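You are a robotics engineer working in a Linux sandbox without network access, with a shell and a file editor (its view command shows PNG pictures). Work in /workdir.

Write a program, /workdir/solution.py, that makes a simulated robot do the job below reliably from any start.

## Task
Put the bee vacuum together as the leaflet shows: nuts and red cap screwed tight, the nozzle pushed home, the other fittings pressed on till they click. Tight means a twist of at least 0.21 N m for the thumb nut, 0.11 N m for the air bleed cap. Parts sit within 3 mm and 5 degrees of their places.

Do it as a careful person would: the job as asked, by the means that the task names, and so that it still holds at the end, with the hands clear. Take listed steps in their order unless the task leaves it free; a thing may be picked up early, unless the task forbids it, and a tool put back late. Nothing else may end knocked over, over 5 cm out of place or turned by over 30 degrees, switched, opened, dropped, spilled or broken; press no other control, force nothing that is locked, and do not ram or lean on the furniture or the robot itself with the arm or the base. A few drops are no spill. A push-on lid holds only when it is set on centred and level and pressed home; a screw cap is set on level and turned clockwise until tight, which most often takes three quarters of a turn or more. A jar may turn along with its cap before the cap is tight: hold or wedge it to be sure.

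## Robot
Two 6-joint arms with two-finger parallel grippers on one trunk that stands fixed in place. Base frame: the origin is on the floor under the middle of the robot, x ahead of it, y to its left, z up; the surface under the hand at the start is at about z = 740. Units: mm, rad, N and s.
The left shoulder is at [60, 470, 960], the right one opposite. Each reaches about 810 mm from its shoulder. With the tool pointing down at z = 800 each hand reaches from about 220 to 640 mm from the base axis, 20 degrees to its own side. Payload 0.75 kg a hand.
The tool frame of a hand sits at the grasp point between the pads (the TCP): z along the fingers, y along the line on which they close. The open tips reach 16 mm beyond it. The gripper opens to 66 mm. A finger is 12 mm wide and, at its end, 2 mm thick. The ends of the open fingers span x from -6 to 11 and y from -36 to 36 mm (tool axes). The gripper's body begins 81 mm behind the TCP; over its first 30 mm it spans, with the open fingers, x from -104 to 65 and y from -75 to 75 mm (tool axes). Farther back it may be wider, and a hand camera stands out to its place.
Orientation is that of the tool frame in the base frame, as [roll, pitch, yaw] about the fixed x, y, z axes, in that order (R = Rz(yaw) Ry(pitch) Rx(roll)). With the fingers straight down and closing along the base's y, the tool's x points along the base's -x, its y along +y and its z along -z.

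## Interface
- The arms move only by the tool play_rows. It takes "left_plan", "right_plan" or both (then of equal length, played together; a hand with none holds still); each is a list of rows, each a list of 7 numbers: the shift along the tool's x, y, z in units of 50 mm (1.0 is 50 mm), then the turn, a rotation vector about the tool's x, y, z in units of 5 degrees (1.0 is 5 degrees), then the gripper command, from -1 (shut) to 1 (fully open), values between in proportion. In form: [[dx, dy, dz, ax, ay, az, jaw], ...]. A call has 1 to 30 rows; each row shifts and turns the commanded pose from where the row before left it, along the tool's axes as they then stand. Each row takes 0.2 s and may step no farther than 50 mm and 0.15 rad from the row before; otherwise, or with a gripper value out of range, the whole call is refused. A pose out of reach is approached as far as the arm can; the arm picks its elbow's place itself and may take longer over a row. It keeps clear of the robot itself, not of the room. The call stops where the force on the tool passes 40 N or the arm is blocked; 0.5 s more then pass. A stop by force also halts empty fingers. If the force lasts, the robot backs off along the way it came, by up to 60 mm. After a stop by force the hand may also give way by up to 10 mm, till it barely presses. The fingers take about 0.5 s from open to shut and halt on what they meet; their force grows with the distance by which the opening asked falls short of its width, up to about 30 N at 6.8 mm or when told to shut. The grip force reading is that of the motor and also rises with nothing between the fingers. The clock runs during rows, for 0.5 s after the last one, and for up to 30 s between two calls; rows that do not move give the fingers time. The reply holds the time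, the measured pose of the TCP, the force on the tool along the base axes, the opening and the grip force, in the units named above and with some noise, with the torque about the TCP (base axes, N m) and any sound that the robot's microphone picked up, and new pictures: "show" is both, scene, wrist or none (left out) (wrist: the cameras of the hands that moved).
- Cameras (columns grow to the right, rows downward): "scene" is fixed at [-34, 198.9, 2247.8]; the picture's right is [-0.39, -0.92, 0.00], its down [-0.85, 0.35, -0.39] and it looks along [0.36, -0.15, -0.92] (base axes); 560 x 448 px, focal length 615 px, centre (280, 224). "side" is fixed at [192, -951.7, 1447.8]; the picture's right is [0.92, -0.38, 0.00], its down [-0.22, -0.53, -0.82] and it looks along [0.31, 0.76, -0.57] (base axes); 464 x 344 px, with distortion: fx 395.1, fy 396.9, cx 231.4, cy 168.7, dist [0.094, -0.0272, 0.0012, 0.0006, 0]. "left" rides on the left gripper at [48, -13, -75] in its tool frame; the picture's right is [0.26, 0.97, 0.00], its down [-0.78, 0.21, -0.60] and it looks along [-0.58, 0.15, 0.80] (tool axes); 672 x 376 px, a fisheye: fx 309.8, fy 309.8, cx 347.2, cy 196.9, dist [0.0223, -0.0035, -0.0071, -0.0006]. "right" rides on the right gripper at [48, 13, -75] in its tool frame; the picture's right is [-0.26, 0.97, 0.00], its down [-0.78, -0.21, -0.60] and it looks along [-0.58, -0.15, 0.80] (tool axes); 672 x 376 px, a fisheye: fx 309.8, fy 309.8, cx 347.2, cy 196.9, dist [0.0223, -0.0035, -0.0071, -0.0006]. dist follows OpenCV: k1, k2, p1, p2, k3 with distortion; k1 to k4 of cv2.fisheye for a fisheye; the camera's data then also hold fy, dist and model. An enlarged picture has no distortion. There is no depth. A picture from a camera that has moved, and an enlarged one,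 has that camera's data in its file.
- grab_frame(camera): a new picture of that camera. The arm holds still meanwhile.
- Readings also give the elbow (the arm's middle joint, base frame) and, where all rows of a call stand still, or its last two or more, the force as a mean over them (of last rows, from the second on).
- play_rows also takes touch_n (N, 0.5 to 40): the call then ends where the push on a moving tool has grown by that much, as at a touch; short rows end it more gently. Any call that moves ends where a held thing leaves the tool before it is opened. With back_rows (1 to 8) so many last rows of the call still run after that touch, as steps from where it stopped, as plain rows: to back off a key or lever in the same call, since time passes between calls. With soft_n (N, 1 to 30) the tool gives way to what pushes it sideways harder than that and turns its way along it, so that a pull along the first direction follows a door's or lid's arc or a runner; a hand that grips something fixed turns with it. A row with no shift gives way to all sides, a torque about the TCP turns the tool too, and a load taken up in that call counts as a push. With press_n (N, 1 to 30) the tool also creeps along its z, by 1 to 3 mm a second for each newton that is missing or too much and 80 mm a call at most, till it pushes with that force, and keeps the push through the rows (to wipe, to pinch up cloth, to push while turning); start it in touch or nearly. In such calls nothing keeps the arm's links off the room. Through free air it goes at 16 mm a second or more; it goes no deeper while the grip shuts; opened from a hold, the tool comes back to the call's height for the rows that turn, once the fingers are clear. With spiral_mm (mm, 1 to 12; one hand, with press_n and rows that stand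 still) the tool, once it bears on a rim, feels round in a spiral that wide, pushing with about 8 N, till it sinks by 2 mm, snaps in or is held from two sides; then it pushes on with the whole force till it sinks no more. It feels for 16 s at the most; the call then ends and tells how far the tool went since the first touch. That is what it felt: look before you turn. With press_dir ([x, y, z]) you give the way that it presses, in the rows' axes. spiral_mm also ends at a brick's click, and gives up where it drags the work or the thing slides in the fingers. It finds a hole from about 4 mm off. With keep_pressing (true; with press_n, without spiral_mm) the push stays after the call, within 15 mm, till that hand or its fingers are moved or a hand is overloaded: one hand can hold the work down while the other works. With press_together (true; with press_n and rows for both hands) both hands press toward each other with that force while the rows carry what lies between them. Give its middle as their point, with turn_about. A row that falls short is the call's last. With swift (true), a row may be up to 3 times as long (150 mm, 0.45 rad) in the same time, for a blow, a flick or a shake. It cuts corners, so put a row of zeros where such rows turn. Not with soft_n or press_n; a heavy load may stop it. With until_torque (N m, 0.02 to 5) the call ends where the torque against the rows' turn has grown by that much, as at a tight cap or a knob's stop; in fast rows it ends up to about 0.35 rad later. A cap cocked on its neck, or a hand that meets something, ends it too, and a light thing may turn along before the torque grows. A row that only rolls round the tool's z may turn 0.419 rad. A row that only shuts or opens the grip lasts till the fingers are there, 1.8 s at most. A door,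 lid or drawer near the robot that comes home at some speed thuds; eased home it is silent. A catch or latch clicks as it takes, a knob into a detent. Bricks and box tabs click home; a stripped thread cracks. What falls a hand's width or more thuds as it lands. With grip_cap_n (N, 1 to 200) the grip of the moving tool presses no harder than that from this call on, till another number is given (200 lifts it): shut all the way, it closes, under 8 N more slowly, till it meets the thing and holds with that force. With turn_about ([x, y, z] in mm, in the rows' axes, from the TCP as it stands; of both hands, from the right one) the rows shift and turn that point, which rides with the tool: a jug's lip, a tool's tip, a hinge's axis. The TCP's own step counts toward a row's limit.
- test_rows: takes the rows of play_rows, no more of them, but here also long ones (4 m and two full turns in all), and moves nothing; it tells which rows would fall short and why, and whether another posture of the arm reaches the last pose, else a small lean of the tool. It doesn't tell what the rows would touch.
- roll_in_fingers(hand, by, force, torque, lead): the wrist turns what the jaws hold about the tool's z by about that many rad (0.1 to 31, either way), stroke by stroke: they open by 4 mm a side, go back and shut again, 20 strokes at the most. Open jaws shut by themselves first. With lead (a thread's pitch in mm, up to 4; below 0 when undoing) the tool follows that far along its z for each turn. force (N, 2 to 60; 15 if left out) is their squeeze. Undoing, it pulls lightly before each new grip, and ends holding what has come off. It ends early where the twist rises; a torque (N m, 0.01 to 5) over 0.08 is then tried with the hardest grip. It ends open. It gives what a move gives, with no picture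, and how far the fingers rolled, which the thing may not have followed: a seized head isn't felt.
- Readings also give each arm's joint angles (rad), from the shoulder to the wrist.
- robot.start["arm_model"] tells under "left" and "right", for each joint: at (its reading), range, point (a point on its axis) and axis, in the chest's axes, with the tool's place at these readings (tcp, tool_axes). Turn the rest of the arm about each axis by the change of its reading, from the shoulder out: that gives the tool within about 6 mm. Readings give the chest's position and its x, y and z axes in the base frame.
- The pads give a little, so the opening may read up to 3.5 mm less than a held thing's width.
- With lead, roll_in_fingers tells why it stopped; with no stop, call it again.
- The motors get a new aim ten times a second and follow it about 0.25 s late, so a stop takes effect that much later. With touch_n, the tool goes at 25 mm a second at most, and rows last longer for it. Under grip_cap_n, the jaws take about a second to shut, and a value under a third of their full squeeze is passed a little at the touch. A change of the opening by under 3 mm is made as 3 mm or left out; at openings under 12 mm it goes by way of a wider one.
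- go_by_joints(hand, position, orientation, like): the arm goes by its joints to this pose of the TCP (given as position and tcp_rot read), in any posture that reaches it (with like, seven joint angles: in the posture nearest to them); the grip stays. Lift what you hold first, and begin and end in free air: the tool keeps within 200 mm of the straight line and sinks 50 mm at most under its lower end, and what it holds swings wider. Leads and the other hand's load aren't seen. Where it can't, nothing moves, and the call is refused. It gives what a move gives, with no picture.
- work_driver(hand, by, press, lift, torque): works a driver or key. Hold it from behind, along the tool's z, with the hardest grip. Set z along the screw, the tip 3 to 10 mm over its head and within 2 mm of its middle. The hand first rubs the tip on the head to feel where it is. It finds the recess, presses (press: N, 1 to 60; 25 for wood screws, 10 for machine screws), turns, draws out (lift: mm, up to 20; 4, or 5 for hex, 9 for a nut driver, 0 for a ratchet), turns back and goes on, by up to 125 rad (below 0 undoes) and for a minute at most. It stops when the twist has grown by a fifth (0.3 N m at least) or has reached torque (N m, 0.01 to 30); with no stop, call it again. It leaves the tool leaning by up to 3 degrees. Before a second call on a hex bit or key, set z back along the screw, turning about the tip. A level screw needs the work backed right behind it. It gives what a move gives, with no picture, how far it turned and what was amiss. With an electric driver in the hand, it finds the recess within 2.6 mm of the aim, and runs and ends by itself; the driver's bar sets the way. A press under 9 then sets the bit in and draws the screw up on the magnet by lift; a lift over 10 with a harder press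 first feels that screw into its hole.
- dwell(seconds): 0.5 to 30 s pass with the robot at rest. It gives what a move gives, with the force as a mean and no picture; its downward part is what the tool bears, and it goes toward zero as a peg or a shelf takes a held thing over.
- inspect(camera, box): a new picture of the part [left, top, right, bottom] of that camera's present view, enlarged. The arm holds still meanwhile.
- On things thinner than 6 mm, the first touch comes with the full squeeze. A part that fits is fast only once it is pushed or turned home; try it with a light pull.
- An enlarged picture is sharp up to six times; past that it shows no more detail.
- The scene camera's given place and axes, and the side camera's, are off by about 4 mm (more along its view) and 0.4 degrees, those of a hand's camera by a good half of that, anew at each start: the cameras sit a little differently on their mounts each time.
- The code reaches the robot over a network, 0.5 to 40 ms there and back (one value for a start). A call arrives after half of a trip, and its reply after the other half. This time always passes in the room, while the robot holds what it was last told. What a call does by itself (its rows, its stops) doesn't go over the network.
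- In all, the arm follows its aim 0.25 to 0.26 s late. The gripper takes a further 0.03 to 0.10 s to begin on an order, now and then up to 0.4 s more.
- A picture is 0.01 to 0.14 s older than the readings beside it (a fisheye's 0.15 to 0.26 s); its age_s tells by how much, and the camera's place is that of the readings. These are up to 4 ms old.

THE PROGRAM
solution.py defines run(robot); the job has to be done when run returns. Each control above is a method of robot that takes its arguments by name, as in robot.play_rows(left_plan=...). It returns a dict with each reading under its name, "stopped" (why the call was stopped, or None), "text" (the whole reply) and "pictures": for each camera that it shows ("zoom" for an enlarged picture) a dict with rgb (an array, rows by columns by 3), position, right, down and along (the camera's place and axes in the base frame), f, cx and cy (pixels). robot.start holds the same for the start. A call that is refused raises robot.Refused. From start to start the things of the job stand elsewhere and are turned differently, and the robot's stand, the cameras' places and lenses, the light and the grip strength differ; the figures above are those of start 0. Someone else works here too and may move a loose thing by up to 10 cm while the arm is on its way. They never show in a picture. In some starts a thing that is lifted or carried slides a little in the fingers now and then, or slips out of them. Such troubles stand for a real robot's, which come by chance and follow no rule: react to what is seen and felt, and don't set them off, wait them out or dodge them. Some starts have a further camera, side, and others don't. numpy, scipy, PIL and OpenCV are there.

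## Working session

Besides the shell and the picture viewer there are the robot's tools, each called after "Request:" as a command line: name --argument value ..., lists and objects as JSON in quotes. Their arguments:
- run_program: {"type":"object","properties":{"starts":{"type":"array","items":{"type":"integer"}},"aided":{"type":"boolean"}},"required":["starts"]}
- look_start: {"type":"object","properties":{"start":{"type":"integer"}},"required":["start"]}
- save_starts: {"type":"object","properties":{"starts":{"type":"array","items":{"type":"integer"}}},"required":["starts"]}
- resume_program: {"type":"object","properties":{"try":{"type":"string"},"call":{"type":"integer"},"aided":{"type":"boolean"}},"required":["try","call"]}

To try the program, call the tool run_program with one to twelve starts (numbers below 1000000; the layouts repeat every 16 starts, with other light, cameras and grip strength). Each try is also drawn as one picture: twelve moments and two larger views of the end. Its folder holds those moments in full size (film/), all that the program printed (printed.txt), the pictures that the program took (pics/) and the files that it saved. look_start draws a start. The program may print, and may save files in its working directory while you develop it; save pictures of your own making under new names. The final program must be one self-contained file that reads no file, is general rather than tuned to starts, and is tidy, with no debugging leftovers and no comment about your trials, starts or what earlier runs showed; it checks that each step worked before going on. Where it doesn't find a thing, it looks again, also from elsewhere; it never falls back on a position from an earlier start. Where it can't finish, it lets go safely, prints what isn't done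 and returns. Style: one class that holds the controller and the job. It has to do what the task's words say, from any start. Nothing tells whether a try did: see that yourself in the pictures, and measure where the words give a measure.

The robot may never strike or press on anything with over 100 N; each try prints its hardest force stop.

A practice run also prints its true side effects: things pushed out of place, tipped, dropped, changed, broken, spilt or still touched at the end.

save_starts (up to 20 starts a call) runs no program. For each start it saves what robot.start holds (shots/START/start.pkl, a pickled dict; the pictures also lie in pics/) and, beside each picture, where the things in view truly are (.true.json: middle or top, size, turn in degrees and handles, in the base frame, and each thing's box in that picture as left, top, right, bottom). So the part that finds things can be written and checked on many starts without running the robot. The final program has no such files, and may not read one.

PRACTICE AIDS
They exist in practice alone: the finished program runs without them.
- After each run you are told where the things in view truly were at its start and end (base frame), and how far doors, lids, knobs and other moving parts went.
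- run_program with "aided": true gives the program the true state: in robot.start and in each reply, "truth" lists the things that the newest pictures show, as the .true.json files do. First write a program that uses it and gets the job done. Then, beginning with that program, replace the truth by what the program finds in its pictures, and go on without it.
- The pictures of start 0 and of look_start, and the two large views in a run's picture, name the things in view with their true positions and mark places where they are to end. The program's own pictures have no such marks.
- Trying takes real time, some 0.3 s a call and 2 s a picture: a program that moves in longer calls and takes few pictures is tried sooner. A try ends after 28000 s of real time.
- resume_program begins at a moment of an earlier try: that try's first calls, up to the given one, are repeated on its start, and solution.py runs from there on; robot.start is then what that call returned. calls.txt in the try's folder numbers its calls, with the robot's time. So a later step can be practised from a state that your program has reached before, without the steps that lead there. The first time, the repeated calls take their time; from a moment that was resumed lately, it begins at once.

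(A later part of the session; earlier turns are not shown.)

```bash
cd /workdir && cat src/f_control.py
```

```text
class BeeVacuumJob:
    """The controller of both arms and the steps of the leaflet."""

    def __init__(self, robot):
        self.robot = robot
        self.reading = robot.start
        self.things = []
        self.fixtures = []
        self.clicks = 0
        self.scene_shift = np.zeros(3)
        self.arms = {}
        for hand in HANDS:
            mount = inv(self.read(hand)) @ camera_pose(robot.start['pictures'][hand])
            self.arms[hand] = Record(offset=np.zeros(6), bias=np.zeros(6), lag=np.zeros(6), aim=self.read(hand),
                                     goal=joints(hand, self.read(hand)), opening=66.0, held=None, grasp=None,
                                     given_mount=mount, mount=mount)

    # ------------------------------------------------------------ moving

    def read(self, hand):
        rotation = Rotation.from_euler('xyz', self.reading[hand + '_tcp_rot']).as_matrix()
        return pose(rotation, self.reading[hand + '_position'])

    def angles(self, hand):
        return joints(hand, self.read(hand)) + self.arms[hand].offset

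    def tool(self, hand):
        return forward(hand, self.angles(hand))

    def force(self, hand):
        return np.array(self.reading.get(hand + '_mean force', self.reading[hand + '_ft_force']), float)

    def width(self, hand):
        return self.reading[hand + '_width']

    def forget_aim(self, hand):
        """After a stop or a built-in skill the robot aims at the pose that it has."""
        arm = self.arms[hand]
        arm.aim, arm.goal = self.read(hand), joints(hand, self.read(hand))
        arm.lag, arm.bias = np.array([0, 1.0, 1.0, 0, 0, 0]), np.zeros(6)

    def anchor(self, hand):
        """Makes the robot aim at the pose that the arm has, when it is not known what it aims at."""
        reading = self.reading
        aim = self.read(hand)
        self.reading = self.robot.go_by_joints(hand=hand, position=list(reading[hand + '_position']),
                                               orientation=list(reading[hand + '_tcp_rot']),
                                               like=list(reading[hand + '_joint angles']))
        self.forget_aim(hand)
        self.arms[hand].aim = aim

    def follow(self, hand, path, push=None):
        """Runs through true joint angles, a row each, aiming ahead by the joints' sag and play and by what a push takes."""
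        arm, aims = self.arms[hand], []
        for q in path:
            goal = np.clip(q - arm.offset, JOINT_LOW, JOINT_HIGH)
            middle, half = play(hand, goal)
            extra = np.zeros(6) if push is None else GIVE * (levers(hand, q) @ push)
            arm.lag = np.clip(arm.lag + (6 * (goal - arm.goal) + 2 * extra) / half, -1, 1)
            arm.goal = goal
            aims.append(np.clip(goal + middle + half * arm.lag + arm.bias + extra, JOINT_LOW, JOINT_HIGH))
        while aims:
            aims = in_rows(hand, joints(hand, arm.aim), aims)
            rows = []
            for q in aims[:30]:
                way, arm.aim = gap(arm.aim, forward(hand, q)), forward(hand, q)
                rows.append([*(way[:3] / 50), *(way[3:] / (5 * DEG)), arm.opening / 33 - 1])
            self.play_rows(hand, rows)
            if self.reading['stopped']:
                raise RuntimeError(f"the {hand} arm was stopped: {self.reading['stopped']}")
            short = re.search(r'out of reach.*?row (\d+)', self.reading['text'])
            aims = aims[int(short[1]) if short else 30:]
            if short:
                goal = arm.goal
                self.anchor(hand)
                arm.goal = goal

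    def play_rows(self, hand, rows, **options):
        arm = self.arms[hand]
        self.reading = self.robot.play_rows(**{hand + '_plan': np.array(rows, float).tolist()}, **options)
        self.clicks += self.reading['text'].count('heard')
        if arm.held:
            arm.held.T = self.tool(hand) @ inv(arm.grasp)
        if self.reading['stopped']:
            self.forget_aim(hand)

    def goal(self, hand):
        return forward(hand, self.arms[hand].goal + self.arms[hand].offset)

    def straight(self, hand, A, B, pace):
        way = gap(A, B)
        return [joints(hand, between(A, B, share)) for share in eased(max(norm(way[:3]), 250 * norm(way[3:])), pace)]

    def glide(self, hand, T, pace=25):
        """Moves the tool along a straight line, by pace mm a row."""
        path = self.straight(hand, self.goal(hand), T, pace)
        self.follow(hand, path + path[-1:] * 3)

    def settle(self, hand, T, within=0.6, point=(3, 0, 10), height=1.2):
        """Corrects the aim in free air until a point of the tool is where pose T has it; returns what is left.

        The wrist joints stick and slip, so the last millimetres are left to the waist, the elbow and the shoulder."""
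        arm = self.arms[hand]
        for attempt in range(10):
            q, tool = self.angles(hand), self.tool(hand)
            miss, askew = apply(T, point) - apply(tool, point), norm(gap(tool, T)[3:])
            slack = 1 + 0.08 * attempt
            if norm(miss[:2]) < within * slack and abs(miss[2]) < height * slack and askew < 1.2 * DEG:
                break
            change = joints(hand, T) - q
            if norm(miss) < 4 and askew < 0.9 * DEG:
                used = [0, 1, 2] if abs(miss[2]) > 0.8 * height else [0, 2]
                weights = np.array([1, 1, 0.15])
                change = np.zeros(6)
                change[used] = np.linalg.lstsq((levers(hand, q)[used] * weights).T, miss * weights, rcond=None)[0]
                change[abs(change) < 0.04 * DEG] = 0
            self.follow(hand, [arm.goal + arm.offset + change])
        wanted = joints(hand, T) - arm.offset
        arm.bias, arm.goal = np.clip(arm.bias + arm.goal - wanted, -2.5 * DEG, 2.5 * DEG), wanted
        return norm((apply(T, point) - apply(self.tool(hand), point))[:2])

    def press(self, hand, T, force, direction=(0, 0, -1), beyond=4.0, keep=False):
        """Goes along a line towards pose T and on until it pushes with this force. Returns how far it is short of T."""
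        direction, push, aside = np.array(direction, float), 0.0, np.zeros(3)
        rest, clicks = -self.force(hand) @ direction, self.clicks
        depth = (apply(self.tool(hand), PINCH[:3, 3]) - apply(T, PINCH[:3, 3])) @ direction
        for _ in range(40):
            lead = 2.0 if push else max(2.0, -0.3 * depth)
            self.follow(hand, [joints(hand, pose(None, aside + direction * (depth + lead)) @ T)] * 2, direction * push)
            miss = apply(T, PINCH[:3, 3]) - apply(self.tool(hand), PINCH[:3, 3])
            before, depth = depth, -miss @ direction
            felt = -self.force(hand) @ direction - rest
            self.trace(hand, T, depth, push, felt)
            if depth > beyond or self.clicks > clicks or (depth - before < 0.7 and (felt > force or push > 1.5 * force)):
                break
            if depth - before < 0.7:
                push += np.clip(0.8 * (force - felt), 2, 8)
            elif not push:
                aside += 0.6 * (miss + depth * direction)
        if not keep:
            self.follow(hand, [joints(hand, pose(None, aside + direction * depth) @ T)] * 2)
        return -depth

    def haul(self, hand, path):
        """Drags a load along a path, pulling harder where the arm stays behind, and slackens at the end."""
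        ahead = np.zeros(6)
        pieces = [path[first:first + 6] for first in range(0, len(path), 6)] + [path[-1:]] * 4
        for piece in pieces:
            self.follow(hand, [q + ahead for q in piece + piece[-1:]])
            behind = piece[-1] - self.angles(hand)
            ahead = np.clip(ahead + 0.8 * behind * (1, 0.5, 1, 0.5, 0.5, 1), -7 * DEG, 7 * DEG)
            way = gap(self.tool(hand), forward(hand, path[-1]))
            if norm(way[:3]) < 4 and norm(way[3:]) < 2 * DEG:
                break
        self.follow(hand, [self.angles(hand)] * 3)

    def roll(self, hand, angle, pace=0.4, **options):
        """Turns the wrist's last joint alone, by pace rad a row. Tells whether it was stopped."""
        arm, count = self.arms[hand], int(abs(angle) / pace) + 1
        rows = [[0.0] * 5 + [turn / (5 * DEG), arm.opening / 33 - 1] for turn in [angle / count] * count + [0.0] * 2]
        arm.aim, arm.goal = arm.aim @ at(yaw=angle), arm.goal + (0, 0, 0, 0, 0, angle)
        self.play_rows(hand, rows, **options)
        return bool(self.reading['stopped'])

    def trace(self, *details):
        pass

    def grip(self, hand, opening, **options):
        """Opens or shuts the fingers; the arm keeps its aim."""
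        self.arms[hand].opening = opening
        self.play_rows(hand, [[0.0] * 6 + [opening / 33 - 1]] * 3, **options)

    def obstacles(self, *without):
        held = [arm.held for arm in self.arms.values()]
        return self.fixtures + [(SHAPES[thing.kind], thing.T) for thing in self.things
                                if not any(thing is other for other in (*held, *without))]

    def path_room(self, hand, path):
        arm, obstacles = self.arms[hand], self.obstacles()
        points = np.r_[HAND_BODY, [p for back in (0, 25, 50) for p in finger_corners(arm.opening, back)]]
        if arm.held:
            points = np.r_[points, apply(inv(arm.grasp), SHAPES[arm.held.kind].points[::3])]
        swept = np.vstack([apply(forward(hand, np.clip(q, JOINT_LOW, JOINT_HIGH)), points) for q in path])
        return min(clearance(swept, obstacles).min(), swept[:, 2].min() - TABLE + 5)

    def travel(self, hand, T):
        """Goes up as far as is needed, across by the joints, and down to T."""
        start, routes = self.goal(hand), []
        for height in np.arange(min(max(start[2, 3], T[2, 3]), 1150), 1160, 20):
            up, down_ = climb(hand, start, height), climb(hand, T, height)[::-1]
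            a, b = up[-1], down_[0]
            length = max(1.2 * norm(forward(hand, b)[:3, 3] - forward(hand, a)[:3, 3]), 300 * abs(b - a).max())
            across = [a + share * (b - a) for share in np.linspace(0, 1, 3 + int(length / 20))]
            route = up + [a + share * (b - a) for share in eased(length, 42)] + down_
            routes.append((min(self.path_room(hand, up[3:] + across + down_[:-3]), 22), -height, route))
            if routes[-1][0] == 22:
                break
        path = max(routes, key=lambda route: route[:2])[2]
        self.follow(hand, path + path[-1:] * 3)

    def park(self, hand):
        """Takes the arm out of the other one's way and out of the scene camera's view of the table."""
        T = pose(down(1.2 * SIDE[hand]), (170, 740 * SIDE[hand], 1080))
        if norm(self.tool(hand)[:3, 3] - T[:3, 3]) > 40:
            self.travel(hand, T)

    def take_turn(self, hand):
        """Moves the other arm aside unless it is there already."""
        other = OTHER[hand]
        if self.tool(other)[1, 3] * SIDE[other] < 400:
            self.travel(other, pose(down(), (330, 480 * SIDE[other], 1020)))

    # ------------------------------------------------------------ looking

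    def hand_picture(self, hand, box):
        picture = self.robot.inspect(camera=hand, box=[int(v) for v in box])['pictures']['zoom']
        arm = self.arms[hand]
        read = joints(hand, camera_pose(picture) @ inv(arm.given_mount))
        view = make_view(picture, forward(hand, read + arm.offset) @ arm.mount)
        view.read, view.tool = read, forward(hand, read + arm.offset)
        view.fingers = (finger_model(self.width(hand)), view.tool)
        return view

    def look(self, hand, points, margin=10):
        """An enlarged picture from the hand of the region that holds these points."""
        lens = self.robot.start['pictures'][hand]
        local = apply(inv(self.tool(hand) @ self.arms[hand].mount), points)
        aside = np.hypot(local[:, 0], local[:, 1]) + 1e-9
        uv = lens['f'] * np.minimum(np.arctan2(aside, local[:, 2]), 0.85)[:, None] * local[:, :2] / aside[:, None]
        uv += (lens['cx'], lens['cy'])
        pad = lens['f'] * margin / np.linalg.norm(local, axis=1).mean()
        middle, half = (uv.max(0) + uv.min(0)) / 2, np.maximum((uv.max(0) - uv.min(0)) / 2 + pad, 50)
        size = np.array(lens['rgb'].shape[1::-1])
        low, high = np.clip(middle - half, (110, 0), size - (170, 60)), np.clip(middle + half, (170, 60), size - (90, 0))
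        return self.hand_picture(hand, [*low, *high])

    def blockers(self, view, thing):
        """What may stand between the hand's camera and a thing."""
        return [(SHAPES[other.kind], other.T) for other in self.things
                if other is not thing and norm(other.T[:3, 3] - thing.T[:3, 3]) < 260] + [view.fingers]

    def find_in(self, view, thing, within, yaw=0.0, doubt=(20, 20, 3, 0.01, 0.01, 0.2), heights=(-4, 0, 4)):
        """Finds a thing within so many mm of where it is thought to be."""
        shape, blockers, T = SHAPES[thing.kind], self.blockers(view, thing), thing.T
        scale = norm(view.camera[:3, 3] - apply(T, (shape.low + shape.high) / 2)) / view.f
        pitch, turn = max(4 * scale, within / 14), 1.5 / norm(shape.high[:2])
        for reach, pitch, lifts, yaws in ((within, pitch, heights, span(yaw, pitch * turn)),
                                          (pitch + 1, pitch / 2.5, span(3, 1.5), span(min(yaw, pitch * turn), pitch * turn / 2))):
            moves = shifts(span(reach, pitch), span(reach, pitch), lifts, yaws)
            T, _ = search(view, shape, T, pose(None, T[:3, 3]) @ moves @ pose(T[:3, :3]), blockers, pitch / scale)
        return best_fit(view, shape, T, doubt, blockers)

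    def points_of(self, thing):
        return apply(thing.T, SHAPES[thing.kind].points)

    def look_at(self, hand, thing, within=12, yaw=None, lean=0.008):
        """Looks at a thing that stands still and notes its pose, and as thing.seen how it appeared. Tells whether it was seen."""
        yaw = (0.0 if PARTS[thing.kind].round else within / 100) if yaw is None else yaw
        doubt = (within / 2, within / 2, min(3, within / 2), lean, lean, max(yaw / 2, 0.01))
        thing.seen = thing.T
        view = self.look(hand, self.points_of(thing), within + 4)
        found = self.find_in(view, thing, within, yaw, doubt)
        if found.share < SURE_SHARE:
            wider = self.find_in(view, thing, within + 22, yaw and yaw + 0.25, np.add(doubt, (8, 8, 1, 0, 0, yaw and 0.1)))
            found = wider if wider.share > found.share + 0.05 else found
        if found.share < GOOD_SHARE or found.count < 25:
            return False
        self.move_thing(thing, pose(self.turned_to(thing.T, found.T)[:3, :3], found.T[:3, 3]))
        thing.seen = found.T
        return True

    def turned_to(self, T, like):
        """Pose T, turned about the vertical so that it comes nearest to the pose like."""
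        return pose(rot(z=yaw_of(pose(like[:3, :3] @ T[:3, :3].T))) @ T[:3, :3], T[:3, 3])

    def move_thing(self, thing, T):
        """Notes a new pose; what is built into the can goes along with it."""
        thing.T = T
        if thing.built and thing.kind in ('can', 'plate'):
            for other in self.things:
                if other.built:
                    other.T = T @ inv(thing.seat) @ other.seat

    def build_in(self, thing, seat):
        thing.built, thing.seat, thing.T = True, seat, self.thing('can').T @ seat

    # ------------------------------------------------------------ calibration

    def find_mount(self, hand):
        """Learns from the open fingertips where the hand's camera truly sits."""
        arm = self.arms[hand]
        view = self.hand_picture(hand, [187, 36, 507, 356])
        shape, moves = view.fingers[0], span(9, 1)
        T, _ = search(view, shape, view.tool, view.tool @ shifts(moves, moves, moves))
        found = fit(view, shape, T, (5, 5, 5, 0.004, 0.004, 0.004), prior=view.tool)
        if found.share < GOOD_SHARE:
            return False
        arm.mount = inv(found.T) @ view.camera
        return True

    def viewpoint(self, hand, thing, turn, tilt, distance):
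        """A pose from which the hand sees the whole thing, as near to the wished one as the arm can take."""
        target = apply(thing.T, (0, 0, SHAPES[thing.kind].high[2] * 0.7))
        azimuth = np.arctan2(*(target - shoulder(hand))[1::-1])
        for attempt in range(8):
            R = down(azimuth + turn * 0.85 ** attempt, tilt + 0.1 * attempt)
            T = pose(R, target - R @ (48 - 0.35 * distance, 0, 0.94 * distance - 75))
            if T[2, 3] > TABLE + 90 and hand_room(hand, T, 66, self.obstacles()) > 35:
                return T
            distance += 12
        return None

    def calibrate(self):
        """Finds each joint's reading error from pictures of the large parts, taken in various postures."""
        marks = [self.thing(kind) for kind in ('can', 'plate', 'ring')]
        first, sightings = [mark.T for mark in marks], []
        for hand in HANDS:
            self.take_turn(hand)
            near = min(marks[1:], key=lambda mark: norm(mark.T[:3, 3] - shoulder(hand)))
            mounted, seen = False, 0
            for mark, turn, tilt in ((near, 0, 0), (near, 1.2, 0.15), (near, -1.2, 0.15), (marks[0], 0, 0.3),
                                     (marks[0], 0.7, 0.5), (marks[0], -0.7, 0.5), (near, 0.3, 0.6)):
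                T = self.viewpoint(hand, mark, turn, tilt, 250)
                if T is None:
                    continue
                self.travel(hand, T)
                mounted = mounted or self.find_mount(hand)
                within = (60, 35, 25)[min(seen, 2)]
                view = self.look(hand, self.points_of(mark), within)
                found = self.find_in(view, mark, within, 0 if mark.kind == 'ring' else 0.1,
                                     (30, 30, 30, 0.15, 0.15, 0.15), span(within / 2, 12))
                found = fit(view, SHAPES[mark.kind], found.T, (30, 30, 30, 0.15, 0.15, 0.15), [view.fingers])
                if mounted and found.share > GOOD_SHARE:
                    seen += 1
                    sightings.append(Record(hand=hand, read=view.read, seen=inv(view.camera) @ found.T,
                                            mark=[m.kind for m in marks].index(mark.kind), information=found.information))
                    self.solve_offsets(marks, first, sightings)
            if seen < 3:
                raise RuntimeError(f"the {hand} hand's camera could not be calibrated")
        self.scene_shift = np.mean([mark.T[:3, 3] - T[:3, 3] for mark, T in zip(marks, first)], axis=0)
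        for thing in self.things:
            if not any(thing is mark for mark in marks):
                thing.T = pose(None, self.scene_shift) @ thing.T
        self.fixtures = [(shape, pose(None, self.scene_shift) @ T) for shape, T in self.fixtures]

    def solve_offsets(self, marks, first, sightings):
        usual = np.tile([2, 0.4, 0.6, 4, 1.5, 3], 2) * DEG
        floor = np.diag(np.array([0.4, 0.4, 0.6, 0.003, 0.003, 0.003]) ** 2)
        weights = [np.linalg.cholesky(np.linalg.inv(np.linalg.inv(s.information + 1e-3 * np.eye(6)) + floor)).T
                   for s in sightings]

        def misfit(x):
            result = [x[:12] / usual, x[12:] / np.tile([10, 10, 0.05], len(marks))]
            for s, weight in zip(sightings, weights):
                offset = x[:12].reshape(2, 6)[HANDS.index(s.hand)]
                dx, dy, yaw = x[12:].reshape(-1, 3)[s.mark]
                seen = forward(s.hand, s.read + offset) @ self.arms[s.hand].mount @ s.seen
                place = at(dx, dy) @ first[s.mark] @ at(yaw=yaw)
                result.append(weight @ gap(seen, self.turned_to(place, seen) if marks[s.mark].kind == 'ring' else place))
            return np.concatenate(result)

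        x = least_squares(misfit, np.zeros(12 + 3 * len(marks)), x_scale='jac').x
        solution = least_squares(misfit, x, loss='cauchy', f_scale=2.5, x_scale='jac')
        for hand, offset in zip(HANDS, solution.x[:12].reshape(2, 6)):
            self.arms[hand].offset = offset
        for mark, T, (dx, dy, yaw) in zip(marks, first, solution.x[12:].reshape(-1, 3)):
            mark.T = at(dx, dy) @ T @ at(yaw=yaw)
        return solution.fun

    def thing(self, kind):
        return next(thing for thing in self.things if thing.kind == kind)
```

```bash
cd /workdir && cat src/g_handling.py src/h_screwing.py
```

```text
    # ------------------------------------------------------------ planning grasps

    def grasps(self, hand, thing, tilt):
        """Tool poses, in the thing's axes, that take it with the fingers leaning by tilt."""
        spec = PARTS[thing.kind]
        height = spec.pinch - 6 + 6 * np.cos(tilt) + 5.5 * np.sin(tilt)
        headings = [0] if spec.round else np.arange(0, 180, 90) if thing.kind == 'battery' else np.arange(0, 360, 15)
        pinch = at(0.5, 0, 10) if spec.screwed and not tilt else PINCH
        return [pose(down(heading * DEG, tilt), (0, -SIDE[hand] * spec.wall, height)) @ inv(pinch) for heading in headings]

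    def alike(self, thing, T):
        """The poses in which the thing looks and fits as at pose T."""
        turns = np.arange(0, 360, 15) if PARTS[thing.kind].round else (0, 180) if thing.kind == 'battery' else (0,)
        return [T @ at(yaw=turn * DEG) for turn in turns]

    def merit(self, hand, T, opening, obstacles, lift):
        """How well the hand works at pose T and up to lift above it; under 0 it can't."""
        room = hand_room(hand, T, opening, obstacles)
        if room > 0:
            room = min(room, hand_room(hand, raised(T, lift), opening, obstacles))
        return room if room < 4 else 4 + (min(room, 25) - 3) * np.exp(-0.5 * strain(hand, T))

    def plan(self, thing, places, lift, hands=HANDS, tilts=(0, 12, 24, 34, 44), least=7):
        """The hand, grasp and poses by which the thing best gets to one of the places, or None."""
        spec, obstacles, plans = PARTS[thing.kind], self.obstacles(thing), []
        for tilt in tilts:
            for hand in hands:
                for grasp in self.grasps(hand, thing, tilt * DEG):
                    take, start = max(((self.merit(hand, T @ grasp, self.opening_for(thing, grasp), obstacles, 25), T)
                                       for T in self.alike(thing, thing.T)), key=lambda option: option[0])
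                    if take < least:
                        continue
                    put, end = max(((self.merit(hand, T @ grasp, self.width_for(thing, grasp) + 7, obstacles, lift), T)
                                    for place in places for T in self.alike(thing, place)), key=lambda option: option[0])
                    if put >= least:
                        plans.append(Record(hand=hand, grasp=grasp, start=start, end=end, tilt=tilt,
                                            merit=min(take, put) + 0.2 * (take + put) - 0.3 * tilt))
        return max(plans, key=lambda plan: plan.merit, default=None)

    def width_for(self, thing, grasp):
        return 46 if thing.kind == 'battery' and abs(grasp[1, 1]) > 0.7 else PARTS[thing.kind].width

    def opening_for(self, thing, grasp):
        return min(66, self.width_for(thing, grasp) + 22)

    # ------------------------------------------------------------ taking and placing

    def approach(self, hand, thing, grasp, opening, clear):
        """Brings the open fingers round a thing, looking twice on the way; clear is how far back they are free of it."""
        self.take_turn(hand)
        self.arms[hand].opening = opening
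        self.travel(hand, thing.T @ grasp @ at(z=-clear - 45))
        if not self.look_at(hand, thing, 25):
            raise RuntimeError(f'the {thing.kind} is not where it was seen')
        self.glide(hand, thing.T @ grasp @ at(z=-clear))
        if not self.look_at(hand, thing, 6):
            raise RuntimeError(f'the {thing.kind} is not where it was seen')
        self.settle(hand, thing.T @ grasp @ at(z=-clear), 1.5, height=2.5)
        self.glide(hand, thing.T @ grasp, 12)
        self.settle(hand, thing.T @ grasp, 0.9, height=0.9)

    def take(self, hand, thing, grasp):
        arm, width = self.arms[hand], self.width_for(thing, grasp)
        clear = (SHAPES[thing.kind].high[2] - grasp[2, 3] + 16 + 8) / -grasp[2, 2]
        self.approach(hand, thing, grasp, self.opening_for(thing, grasp), min(clear, 60))
        self.grip(hand, 0)
        if not width - 6 < self.width(hand) < width + 3:
            raise RuntimeError(f'the fingers shut to {self.width(hand)} mm on the {thing.kind}')
        arm.held, arm.grasp = thing, inv(thing.T) @ self.tool(hand)
        arm.grasp = pose(None, (grasp[:3, 3] - arm.grasp[:3, 3]) @ grasp[:3, 1] * grasp[:3, 1]) @ arm.grasp
        self.glide(hand, raised(self.goal(hand), 25), 10)
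        self.check_hold(hand)

    def check_hold(self, hand, view=None):
        """Sees how the held thing sits in the fingers."""
        arm = self.arms[hand]
        thing, shape = arm.held, SHAPES[arm.held.kind]
        thing.T = self.tool(hand) @ inv(arm.grasp)
        view = view or self.look(hand, self.points_of(thing), 6)
        T = view.tool @ inv(arm.grasp)
        pinch = view.tool @ PINCH
        slides = [pinch @ step((x, 0, z, 0, swing, 0)) @ inv(pinch) @ T for x in span(5, 1) for z in span(5, 1)
                  for swing in span(12, 2) * DEG]
        T, _ = search(view, shape, T, np.array(slides), [view.fingers])
        found = best_fit(view, shape, T, (2, 2, 2, 0.05, 0.05, 0.05), [view.fingers])
        if found.share < GOOD_SHARE:
            raise RuntimeError(f'the {thing.kind} is not seen in the fingers')
        arm.grasp, thing.T = inv(found.T) @ view.tool, found.T

    def let_go(self, hand, opening=None, rise=40):
        arm = self.arms[hand]
        if arm.held:
            arm.held.T = self.tool(hand) @ inv(arm.grasp)
        arm.held = None
        self.grip(hand, min(66, self.width(hand) + 14) if opening is None else opening)
        self.glide(hand, self.goal(hand) @ at(z=-rise), 14)

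    def line_up(self, hand, seat, above):
        """Holds the part so far over its seat on the can, by what the hand's camera sees of both. Returns the tool's pose at the seat."""
        arm = self.arms[hand]
        for _ in range(3):
            self.check_hold(hand)
            if not self.look_at_can(hand) and not PARTS[arm.held.kind].wide:
                raise RuntimeError('the can is not where it was seen')
            T = self.can_as_seen() @ seat @ arm.grasp
            far = norm(self.tool(hand)[:3, 3] - raised(T, above)[:3, 3])
            if far > 2:
                self.glide(hand, raised(T, above), 8)
            if far < 12:
                break
        self.settle(hand, raised(T, above), 0.5, apply(inv(arm.grasp), (0, 0, 0)))
        return T

    def measure(self, hand, thing):
        """Sees a part that has been put on, together with the can. Returns its pose on the can, or None."""
        self.look_at_can(hand)
        found = self.find_in(self.look(hand, self.points_of(thing), 8), thing, 5, 0 if PARTS[thing.kind].round else 0.1,
                             (5, 5, 5, 0.1, 0.1, 0.1))
        if found.share < GOOD_SHARE:
            return None
        thing.T = found.T
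        return inv(self.can_as_seen()) @ found.T

    def sight_can(self, hand, T):
        """Looks at the can with the empty hand from where it will bring a part that hides the can."""
        self.take_turn(hand)
        self.arms[hand].opening = 66
        self.travel(hand, T)
        if not self.look_at_can(hand, 25):
            raise RuntimeError('the can is not where it was seen')

    def deck(self):
        """The part by which the can is seen and moved."""
        plate = self.thing('plate')
        return plate if plate.built else self.thing('can')

    def look_at_can(self, hand, within=5, lean=0.008):
        return self.look_at(hand, self.deck(), within, lean=lean)

    def can_as_seen(self):
        return self.deck().seen @ inv(self.deck().T) @ self.thing('can').T

    # ------------------------------------------------------------ shifting parts on the table

    def footprints(self, *without):
        """Middle and radius of all that stands on the table."""
        discs = [disc_of(SHAPES[thing.kind], thing.T) for thing in self.things
                 if not any(thing is other for other in without) and (not thing.built or thing.kind == 'can')]
        return np.array(discs + [disc_of(shape, T) for shape, T in self.fixtures])

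    def table_room(self, points, *without):
        """How far each of these points of the table is from the nearest thing."""
        discs = self.footprints(*without)
        return (np.linalg.norm(points[:, None] - discs[:, :2], axis=2) - discs[:, 2]).min(1)

    def table_points(self, margin):
        """A grid of points that lie at least so far inside the part of the table that is known to be there."""
        grid = np.array([(x, y) for x in range(200, 700, 20) for y in range(-700, 700, 20)], float)
        return grid[[cv2.pointPolygonTest(self.table, tuple(p), True) > margin for p in grid]]

    def set_down(self, hand, end):
        """Stands the held thing on the table at this pose."""
        arm = self.arms[hand]
        thing = arm.held
        self.travel(hand, raised(end @ arm.grasp, 15))
        self.check_hold(hand)
        self.press(hand, end @ arm.grasp, 2, beyond=5)
        self.let_go(hand, rise=50)
        thing.T = upright(thing.T, TABLE)

    def staging(self, thing, place, lift, tilts):
        """A plan that brings the thing to a spot from which it can be put in its place."""
        radius = disc_of(SHAPES[thing.kind], thing.T)[2]
        spots = self.table_points(radius)
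        room = self.table_room(spots, thing) - radius
        spots, room = spots[room > 12], room[room > 12]
        away = {hand: np.linalg.norm(spots - shoulder(hand)[:2], axis=1) for hand in HANDS}
        giver = min(HANDS, key=lambda hand: norm(thing.T[:3, 3] - shoulder(hand)))
        options = []
        for taker in HANDS:
            cost = (np.maximum(away[taker] - 520, 0) + 0.6 * np.maximum(away[giver] - 560, 0) - np.minimum(room, 70)
                    + 0.05 * np.linalg.norm(spots - thing.T[:2, 3], axis=1))
            for x, y in spots[np.argsort(cost)[:12:2]]:
                spot, was = at(x, y, TABLE), thing.T
                thing.T = spot
                second = self.plan(thing, [place], lift, [taker], tilts)
                thing.T = was
                first = second and self.plan(thing, [spot], 20)
                if first:
                    options.append((min(first.merit, second.merit) + 0.3 * second.merit, first))
                    break
        return max(options, key=lambda option: option[0], default=(0, None))[1]

    def fetch(self, thing, place, lift, tilts=(0, 12, 24)):
        """Takes a thing so that it can be put in its place, if need be by way of another spot. Returns the plan."""
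        before = self.thing('can').T
        for _ in range(3):
            direct = self.plan(thing, [place], lift, HANDS, tilts)
            plan = direct or self.staging(thing, place, lift, tilts)
            if not plan:
                break
            if direct and PARTS[thing.kind].wide:
                self.sight_can(plan.hand, raised(plan.end @ plan.grasp, max(lift, 70)))
                plan.end = self.thing('can').T @ inv(before) @ plan.end
            thing.T = plan.start
            self.take(plan.hand, thing, plan.grasp)
            if direct:
                return plan
            self.set_down(plan.hand, plan.end)
        raise RuntimeError(f'no hand can bring the {thing.kind} to its place')

    # ------------------------------------------------------------ moving the can

    def can_path(self, target):
        start = self.thing('can').T
        shift, turn = (target[:3, 3] - start[:3, 3]) * (1, 1, 0), wrap(yaw_of(target) - yaw_of(start))
        count = 2 + int(max(norm(shift), 100 * abs(turn)) / 15)
        return [pose(None, s * shift) @ start @ at(yaw=s * turn) for s in np.linspace(0, 1, count)]

    def move_can(self, target):
        """Slides the can over the table, in as many pulls as it takes."""
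        can = self.thing('can')
        for _ in range(6):
            way = gap(can.T, target)
            if norm(way[:2]) < 10 and abs(way[5]) < 8 * DEG:
                return
            path, options = self.can_path(target), []
            obstacles = self.obstacles(*[thing for thing in self.things if thing.built])
            for hand in HANDS:
                for grasp in LUG_GRASPS:
                    merits, last = [], joints(hand, can.T @ grasp)
                    for T in path:
                        merit, q = self.merit(hand, T @ grasp, 46, obstacles, 40), joints(hand, T @ grasp)
                        if merit < 6 or abs(q - last).max() > 1:
                            break
                        merits.append(merit)
                        last = q
                    if len(merits) > 1:
                        options.append((len(merits) + min(merits) / 30 - grasp[2, 2], len(merits), hand, grasp))
            if not options:
                break
            _, count, hand, grasp = max(options, key=lambda option: option[0])
            self.approach(hand, can, grasp, 46, 42)
            self.grip(hand, 0)
            grasp, poses = inv(can.T) @ raised(self.goal(hand), 3), self.can_path(path[count - 1])
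            self.haul(hand, [joints(hand, between(A, B, s) @ grasp) for A, B in zip(poses, poses[1:]) for s in (0.5, 1)])
            self.move_thing(can, upright(self.tool(hand) @ inv(grasp), can.T[2, 3]))
            self.let_go(hand, 46, 90)
            if not self.look_at(hand, can, 30, 0.4):
                raise RuntimeError('the can is not where it was put')
        raise RuntimeError('the can could not be brought to its place')

    # ------------------------------------------------------------ threads

    def twist(self, hand):
        """The torque with which the hand turns clockwise, seen from above."""
        return self.reading[hand + '_wrist_torque'][2]

    def wound_back(self, hand, T):
        """Tool pose T, rolled to where a stroke begins."""
        return T @ at(yaw=-STROKE / 2 - joints(hand, T)[5])

    def start_thread(self, hand, seat):
        """Sets the held part on its thread and turns it till it withstands a light pull. Tells whether it met a stop."""
        arm, can = self.arms[hand], self.thing('can')
        thing = arm.held
        entry = PARTS[thing.kind].entry
        for _ in range(5):
            seat = inv(can.T) @ self.wound_back(hand, can.T @ seat @ arm.grasp) @ inv(arm.grasp)
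            seat = upright(at(*seat[:3, 3]) @ pose(seat[:3, :3]))
            self.travel(hand, raised(can.T @ seat @ arm.grasp, entry + 20))
            self.press(hand, self.line_up(hand, seat, entry + 3), 3, keep=True)
            stopped = self.roll(hand, STROKE, 0.2, until_torque=PARTS[thing.kind].tight)
            low = self.tool(hand)
            self.glide(hand, raised(low, 7), 3)
            self.check_hold(hand)
            self.look_at_can(hand, 8, 0.05)
            place = inv(self.can_as_seen() @ seat) @ thing.T
            self.trace(place)
            if place[2, 3] < entry + 2:
                self.glide(hand, low, 3)
                arm.held = None
                self.build_in(thing, seat)
                self.grip(hand, PARTS[thing.kind].width + 16)
                return stopped
            self.glide(hand, raised(low, 25), 10)
            self.roll(hand, -STROKE)
        raise RuntimeError(f'the {thing.kind} does not take on its thread')

    def stroke(self, hand, thing):
        """Takes a new grip on a part that is on its thread and turns it on. Tells whether it met a stop."""
        spec = PARTS[thing.kind]
        self.roll(hand, -STROKE / 2 - self.angles(hand)[5])
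        if not self.look_at(hand, thing, 6):
            raise RuntimeError(f'the {thing.kind} is not on its thread')
        T = self.wound_back(hand, pose(down(), apply(thing.T, (0, 0, spec.pinch))) @ at(z=-10))
        self.follow(hand, [joints(hand, T)] * 2)
        self.settle(hand, T, 0.9, (0, 0, 10), 1.5)
        self.grip(hand, 0)
        if abs(self.width(hand) - spec.width + 1.5) > 3:
            raise RuntimeError(f'the fingers shut to {self.width(hand)} mm on the {thing.kind}')
        return self.roll(hand, STROKE, 0.25, until_torque=spec.tight)

    def tighten(self, hand, thing):
        """Turns a part on until the wrist feels well over the twist that counts as tight."""
        spec = PARTS[thing.kind]
        for _ in range(12):
            if self.stroke(hand, thing):
                while self.twist(hand) < 1.5 * spec.tight + WRIST_FRICTION and self.angles(hand)[5] < 2.85:
                    self.roll(hand, 0.1, 0.05)
                    self.trace(hand)
            twist = self.twist(hand)
            self.roll(hand, -min(max(twist, 0), 0.5))
            self.grip(hand, spec.width + 16)
            if twist >= 1.5 * spec.tight + WRIST_FRICTION:
                return
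        raise RuntimeError(f'the {thing.kind} does not get tight')
```

```bash
cd /workdir && cat dev.py dry.py off.py solution.py mont.py
```

```text
"""development wrapper: logging, overlays, checkpoints"""
import glob,pickle,time,os,sys,traceback,json
SRC=''.join(open(f).read() for f in sorted(glob.glob('/workdir/src/*.py')))
exec(compile(SRC,'/workdir/job.py','exec'))
np.set_printoptions(precision=2,suppress=True,linewidth=200)
NAMES={'vacuum can':'can','mesh catch cage':'cage','seal ring':'ring','vacuum top plate':'plate','fan filter':'filter','suction nozzle':'nozzle','catch cage top':'cage top','thumb nut':'nut','air bleed cap':'cap','fan motor':'motor','exhaust muffler':'muffler','battery pack':'battery','inlet elbow':'elbow'}
CENTRE={'can':(0,13.5,68),'plate':(0,13.5,13.2),'cage':(0,0,50),'cage top':(0,0,11),'ring':(0,0,4),'nut':(0,0,8),'cap':(0,0,8),'filter':(0,0,9),'motor':(0,0,37.5),'battery':(0,0,25),'muffler':(0,0,13),'nozzle':(0,0,45),'elbow':(0,-28.5,34.5)}
def true_pose(t):
    k=NAMES[t['name']];R=rot(z=t['yaw']*DEG)
    if k=='elbow': R=R@(rot(x=t['tilt']*DEG) if t['tilt']<50 else rot(y=t['tilt']*DEG))
    if k=='nozzle': R=rot(y=-np.pi/2)
    return pose(R,t['centre'])@pose(None,-np.array(CENTRE[k]))
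class Proxy:
    def __init__(s,robot): s.r=robot;s.n=0;s.start=robot.start;s.Refused=robot.Refused;s.truth={};s.note(robot.start)
    def note(s,r):
        if r.get('truth'):
            seen={}
            for t in r['truth']:
                if t['name'] in NAMES: seen.setdefault(NAMES[t['name']],[]).append(t)
            s.truth.update(seen);s.fresh=seen
    def __getattr__(s,name):
        f=getattr(s.r,name)
        def g(**k):
            r=f(**k);s.n+=1;s.note(r)
            extra=[l for l in r['text'].split('\n') if not l.startswith(('clock','left_','right_','chest','left joints','right joints','truth','picture','saved')) and l.strip()] if name not in('inspect','grab_frame') else []
            if extra: print(f'  [{s.n} {name}]',' | '.join(extra)[:400])
            return r
        return g
_best_fit=best_fit;FITS=[]
def best_fit(view,shape,T,doubt,blockers=()):
    r=_best_fit(view,shape,T,doubt,blockers);name=next((n for n,s in SHAPES.items() if s is shape),'other')
    if not hasattr(view,'id'): view.id=len(FITS);FITS.append(0);view.fits={}
    view.fits[name]=(shape,r,blockers);im=view.rgb.copy()
    for i,(n,(sh,rr,bl)) in enumerate(view.fits.items()):
        P,u,nn=visible_edges(view,sh,rr.T,bl)
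        if len(u):
            ro=sh.rough*view.f/norm(apply(rr.T,P.mean(0))-view.camera[:3,3]);d,w=nearest_edges(view,u,nn,3+1.5*ro)
            for p,dd,ww in zip(u,d,w): cv2.circle(im,(int(p[0]*16),int(p[1]*16)),22,(0,255,0) if abs(dd)<1.3+1.3*ro and ww>0 else (255,0,255),-1,cv2.LINE_AA,4)
        cv2.putText(im,'%s %.2f %d'%(n,rr.share,rr.count),(4,40+18*i),0,.6,(255,255,0),2)
    os.makedirs('ov',exist_ok=True);cv2.imwrite('ov/%03d.jpg'%view.id,im[...,::-1]);r.id=view.id
    if VERBOSE: print('    fit ov%03d %s %.2f n%d'%(view.id,name,r.share,r.count),r.T[:3,3].round(1),'lean %.1f'%(lean_of(r.T)/DEG))
    return r
VERBOSE=0
class Dev(BeeVacuumJob):
    base=0
    def truth_survey(s):
        rng=np.random.default_rng(0);sh=np.r_[rng.normal(0,6,2),0]
        s.robot.grab_frame(camera='scene')
        for k,ts in s.robot.truth.items():
            for t in ts:
                T=pose(None,sh+np.r_[rng.normal(0,2,2),0])@true_pose(t)
                if k not in('elbow','nozzle'): T=upright(T,TABLE)
                s.things.append(Record(kind=k,T=T,built=k=='can',seat=ORIGIN))
        s.mark_table()
    def mark_table(s):
        s.table=cv2.convexHull(np.vstack([s.points_of(t)[:,:2] for t in s.things]).astype(np.float32))
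    def compare(s,*kinds,fresh=False):
        if fresh: s.robot.grab_frame(camera='scene')
        for th in s.things:
            if (kinds and th.kind not in kinds) or th.kind not in s.robot.truth: continue
            c=apply(th.T,CENTRE[th.kind]);t=min(s.robot.truth[th.kind],key=lambda t:norm(c-t['centre']))
            print('   truth',th.kind,t['centre'],'yaw',t['yaw'],'tilt',t['tilt'],'mine-true',c-t['centre'],'' if PARTS[th.kind].round else 'dyaw %.1f'%(wrap(yaw_of(th.T)-t['yaw']*DEG)/DEG))
    def trace(s,*a):
        if isinstance(a[0],str) and len(a)==1: print('     q5 %.2f twist'%s.angles(a[0])[5],s.twist(a[0]));return
        if len(a)==1: print('   trace',a[0][:3,3],'lean %.1f'%(lean_of(a[0])/DEG));return
        h,T,depth,push,felt=a
        if VERBOSE: print('     press d %.1f push %.0f felt %.1f side'%(depth,push,felt),(s.tool(h)[:2,3]-T[:2,3]).round(1),s.force(h)[:2].round(0))
    def settle(s,h,T,*a,**k):
        n=s.robot.n;s.settling=T;r=super().settle(h,T,*a,**k);s.settling=None
        if VERBOSE: print('    settle',s.robot.n-n,'left %.2f'%r)
        return r
    def plan(s,*a,**k):
        t=time.time();p=super().plan(*a,**k)
        VERBOSE>2 and print('  plan',a[0].kind,p and (p.hand,p.tilt,round(p.merit,1),p.end[:2,3]),'%.1fs'%(time.time()-t));return p
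    def take(s,h,th,g):
        print(' take',th.kind,h,'at',th.T[:2,3],'tilt %.0f'%(np.arccos(-(th.T@g)[2,2])/DEG),'clock',s.reading['clock']);super().take(h,th,g)
        print('   width',s.width(h),'grasp off',gap(g,s.arms[h].grasp)*[1,1,1,1/DEG,1/DEG,1/DEG])
    def measure(s,h,th):
        r=super().measure(h,th);print('   measured',th.kind,None if r is None else (r[:3,3].round(2),'lean %.1f'%(lean_of(r)/DEG)));return r
    def rel(s,*kinds):
        s.robot.grab_frame(camera='scene');C=true_pose(s.robot.truth['can'][0])
        for k in kinds:
            for t in s.robot.truth[k]:
                r=inv(C)@true_pose({**t,'tilt':t['tilt'] if k=='elbow' else 0})
                if norm(r[:2,3])<200: print('   TRUE on can',k,r[:3,3].round(1),'tilt',t['tilt'],'yaw %.0f'%(yaw_of(r)/DEG))
    settling=None
    def follow(s,h,path,*a,**k):
        if s.settling is None or VERBOSE<2: return super().follow(h,path,*a,**k)
        q0=s.angles(h);g0=s.arms[h].goal.copy();l0=s.arms[h].lag.copy();want=joints(h,s.settling)-q0;super().follow(h,path,*a,**k)
        print('      want',want/DEG,'cmd',(s.arms[h].goal-g0)/DEG,'got',(s.angles(h)-q0)/DEG,'miss',(s.settling[:3,3]-s.tool(h)[:3,3]).round(1),'lag',l0[:3].round(1))
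    def haul(s,h,path):
        super().haul(h,path);print('   haul',h,'left',gap(s.tool(h),forward(h,path[-1]))*[1,1,1,1/DEG,1/DEG,1/DEG],'clock',s.reading['clock'])
    def observe(s,h,P,pitch=10,turns=range(-90,91,15),dists=(220,260,300,340)):
        o=OTHER[h];pts=np.r_[HAND_BODY,[p for b in(0,25,50) for p in finger_corners(66,b)]];O=apply(s.tool(o),pts);best=[]
        for dist in dists:
            for turn in turns:
                az=np.arctan2(*(P-shoulder(h))[1::-1])+turn*DEG;R=down(az,(90-36-pitch)*DEG);cam=s.arms[h].mount
                d=R@cam[:3,2];T=pose(R,P-dist*d-R@cam[:3,3]);gapo=np.linalg.norm(apply(T,pts)[:,None]-O,axis=2).min()
                if hand_room(h,T,66,s.obstacles())>15 and gapo>70: best.append((dist+abs(turn)/3,dist,turn,gapo,T))
        _,dist,turn,g,T=min(best,key=lambda b:b[0]);print('observe',dist,turn,g);s.arms[h].opening=66
        s.travel(h,T@at(z=-60));s.glide(h,T)
    def shot(s,h,P,tag,r=25):
        v=s.look(h,P+r*np.r_[np.eye(3),-np.eye(3)],0);os.makedirs('ov',exist_ok=True);cv2.imwrite(f'ov/o_{tag}.jpg',v.rgb[...,::-1]);return v
    def snap(s,tag,P=None,r=130,cams=('side','scene')):
        P=s.thing('can').T[:3,3]+[0,0,130] if P is None else P
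        for cam in cams:
            c=s.robot.start['pictures'].get(cam)
            if c is None: continue
            d=P-c['position'];z=d@c['along'];u=c['cx']+c['f']*(d@c['right'])/z;v=c['cy']+c['f']*(d@c['down'])/z;k=c['f']*r/z;H,W=c['rgb'].shape[:2]
            p=s.robot.inspect(camera=cam,box=[int(max(0,u-k)),int(max(0,v-k)),int(min(W,u+k)),int(min(H,v+k))])['pictures']['zoom'];os.makedirs('ov',exist_ok=True);cv2.imwrite(f'ov/s_{tag}_{cam}.jpg',p['rgb'][...,::-1])
    def save(s,tag):
        n=s.base+s.robot.n;print(f'== checkpoint {tag}: call {n}, clock {s.reading["clock"]}')
        d={k:v for k,v in s.__dict__.items() if k not in('robot','reading')};d['reading']={k:v for k,v in s.reading.items() if k not in('pictures','truth')}
        pickle.dump((d,n,{k:v for k,v in s.robot.start.items() if k in('pictures','arm_model')},s.robot.truth),open(f'ck_{tag}.pkl','wb'))
    @classmethod
    def load(cls,robot,path):
        d,n,start,truth=pickle.load(open(path,'rb'));s=cls.__new__(cls);s.__dict__.update(d);s.base=n;s.robot=robot
        s.__dict__.setdefault('clicks',0);can=s.thing('can')
        for t in s.things:
            if not hasattr(t,'seat'):
                t.seat=PARTS[t.kind].seat
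                if t.kind=='nut': t.seat=min(LUGS,key=lambda l:norm((can.T@l)[:2,3]-t.T[:2,3]))@t.seat
        robot.start={**robot.start,**start};robot.truth={**truth,**robot.truth};return s
"""runs solution.py until its first robot call (catches planning/syntax errors cheaply)"""
import runpy,os
class Stop(BaseException): pass
class R:
    class Refused(Exception): pass
    start={}
    def __getattr__(s,n):
        def f(**k): raise Stop(n)
        return f
os.makedirs('/tmp/dry',exist_ok=True);os.chdir('/tmp/dry')
try: runpy.run_path('/workdir/solution.py')['run'](R())
except Stop as e: print('ok, first call',e)
exec(open('/workdir/dev.py').read())
class FakeRobot:
    class Refused(Exception): pass
    start={}
def load(p): return Dev.load(Proxy(FakeRobot()),p)
def pic(path):
    j=json.load(open(path.replace('.png','.json')));j['rgb']=cv2.imread(path)[...,::-1].copy()
    return j
def hview(s,hand,path,width):
    p=pic(path);arm=s.arms[hand]
    read=joints(hand,camera_pose(p)@inv(arm.given_mount));v=make_view(p,forward(hand,read+arm.offset)@arm.mount)
    v.read,v.tool=read,forward(hand,read+arm.offset);v.fingers=(finger_model(width),v.tool);return v
exec(open('/workdir/dev.py').read())
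def run(robot):
    global VERBOSE
    s=Dev.load(Proxy(robot),'/workdir/runs/038_start4/ck_motor.pkl');VERBOSE=0
    can=s.thing('can');print(list(s.reading))
    t=s.reading['clock'];a=s.tool('right');s.anchor('right');print('anchor',s.reading['clock']-t,gap(a,s.tool('right')))
    for kind,entry in(('battery',13),('muffler',12)):
        th=s.thing(kind);seat=PARTS[kind].seat
        p=s.fetch(th,can.T@seat,entry+22,(0,12,24,34,44,56,68));h=p.hand;seat=inv(can.T)@p.end;a=s.arms[h]
        s.travel(h,raised(can.T@seat@a.grasp,entry+22));T=s.line_up(h,seat,entry+3);s.save(kind+'_over')
        VERBOSE=1;print('short',s.press(h,T,28,beyond=8));VERBOSE=0
        s.let_go(h,rise=60);s.measure(h,th);s.build_in(th,seat);s.rel(kind);s.save(kind)
import sys, cv2, numpy as np
out=sys.argv[1]; cols=int(sys.argv[2]); sc=float(sys.argv[3]); fs=sys.argv[4:]
ims=[cv2.imread(f) for f in fs]
ims=[cv2.resize(i,None,fx=sc,fy=sc,interpolation=cv2.INTER_CUBIC if sc>1 else cv2.INTER_AREA) for i in ims]
H=max(i.shape[0] for i in ims); W=max(i.shape[1] for i in ims)
rows=(len(ims)+cols-1)//cols
M=np.zeros((rows*H,cols*W,3),np.uint8)
for k,i in enumerate(ims):
    cv2.putText(i,'/'.join(fs[k].split('/')[-3:]).replace('/pics','').replace('.png',''),(3,12),0,0.42,(0,255,255),1)
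    M[k//cols*H:k//cols*H+i.shape[0],k%cols*W:k%cols*W+i.shape[1]]=i
cv2.imwrite(out,M)
```

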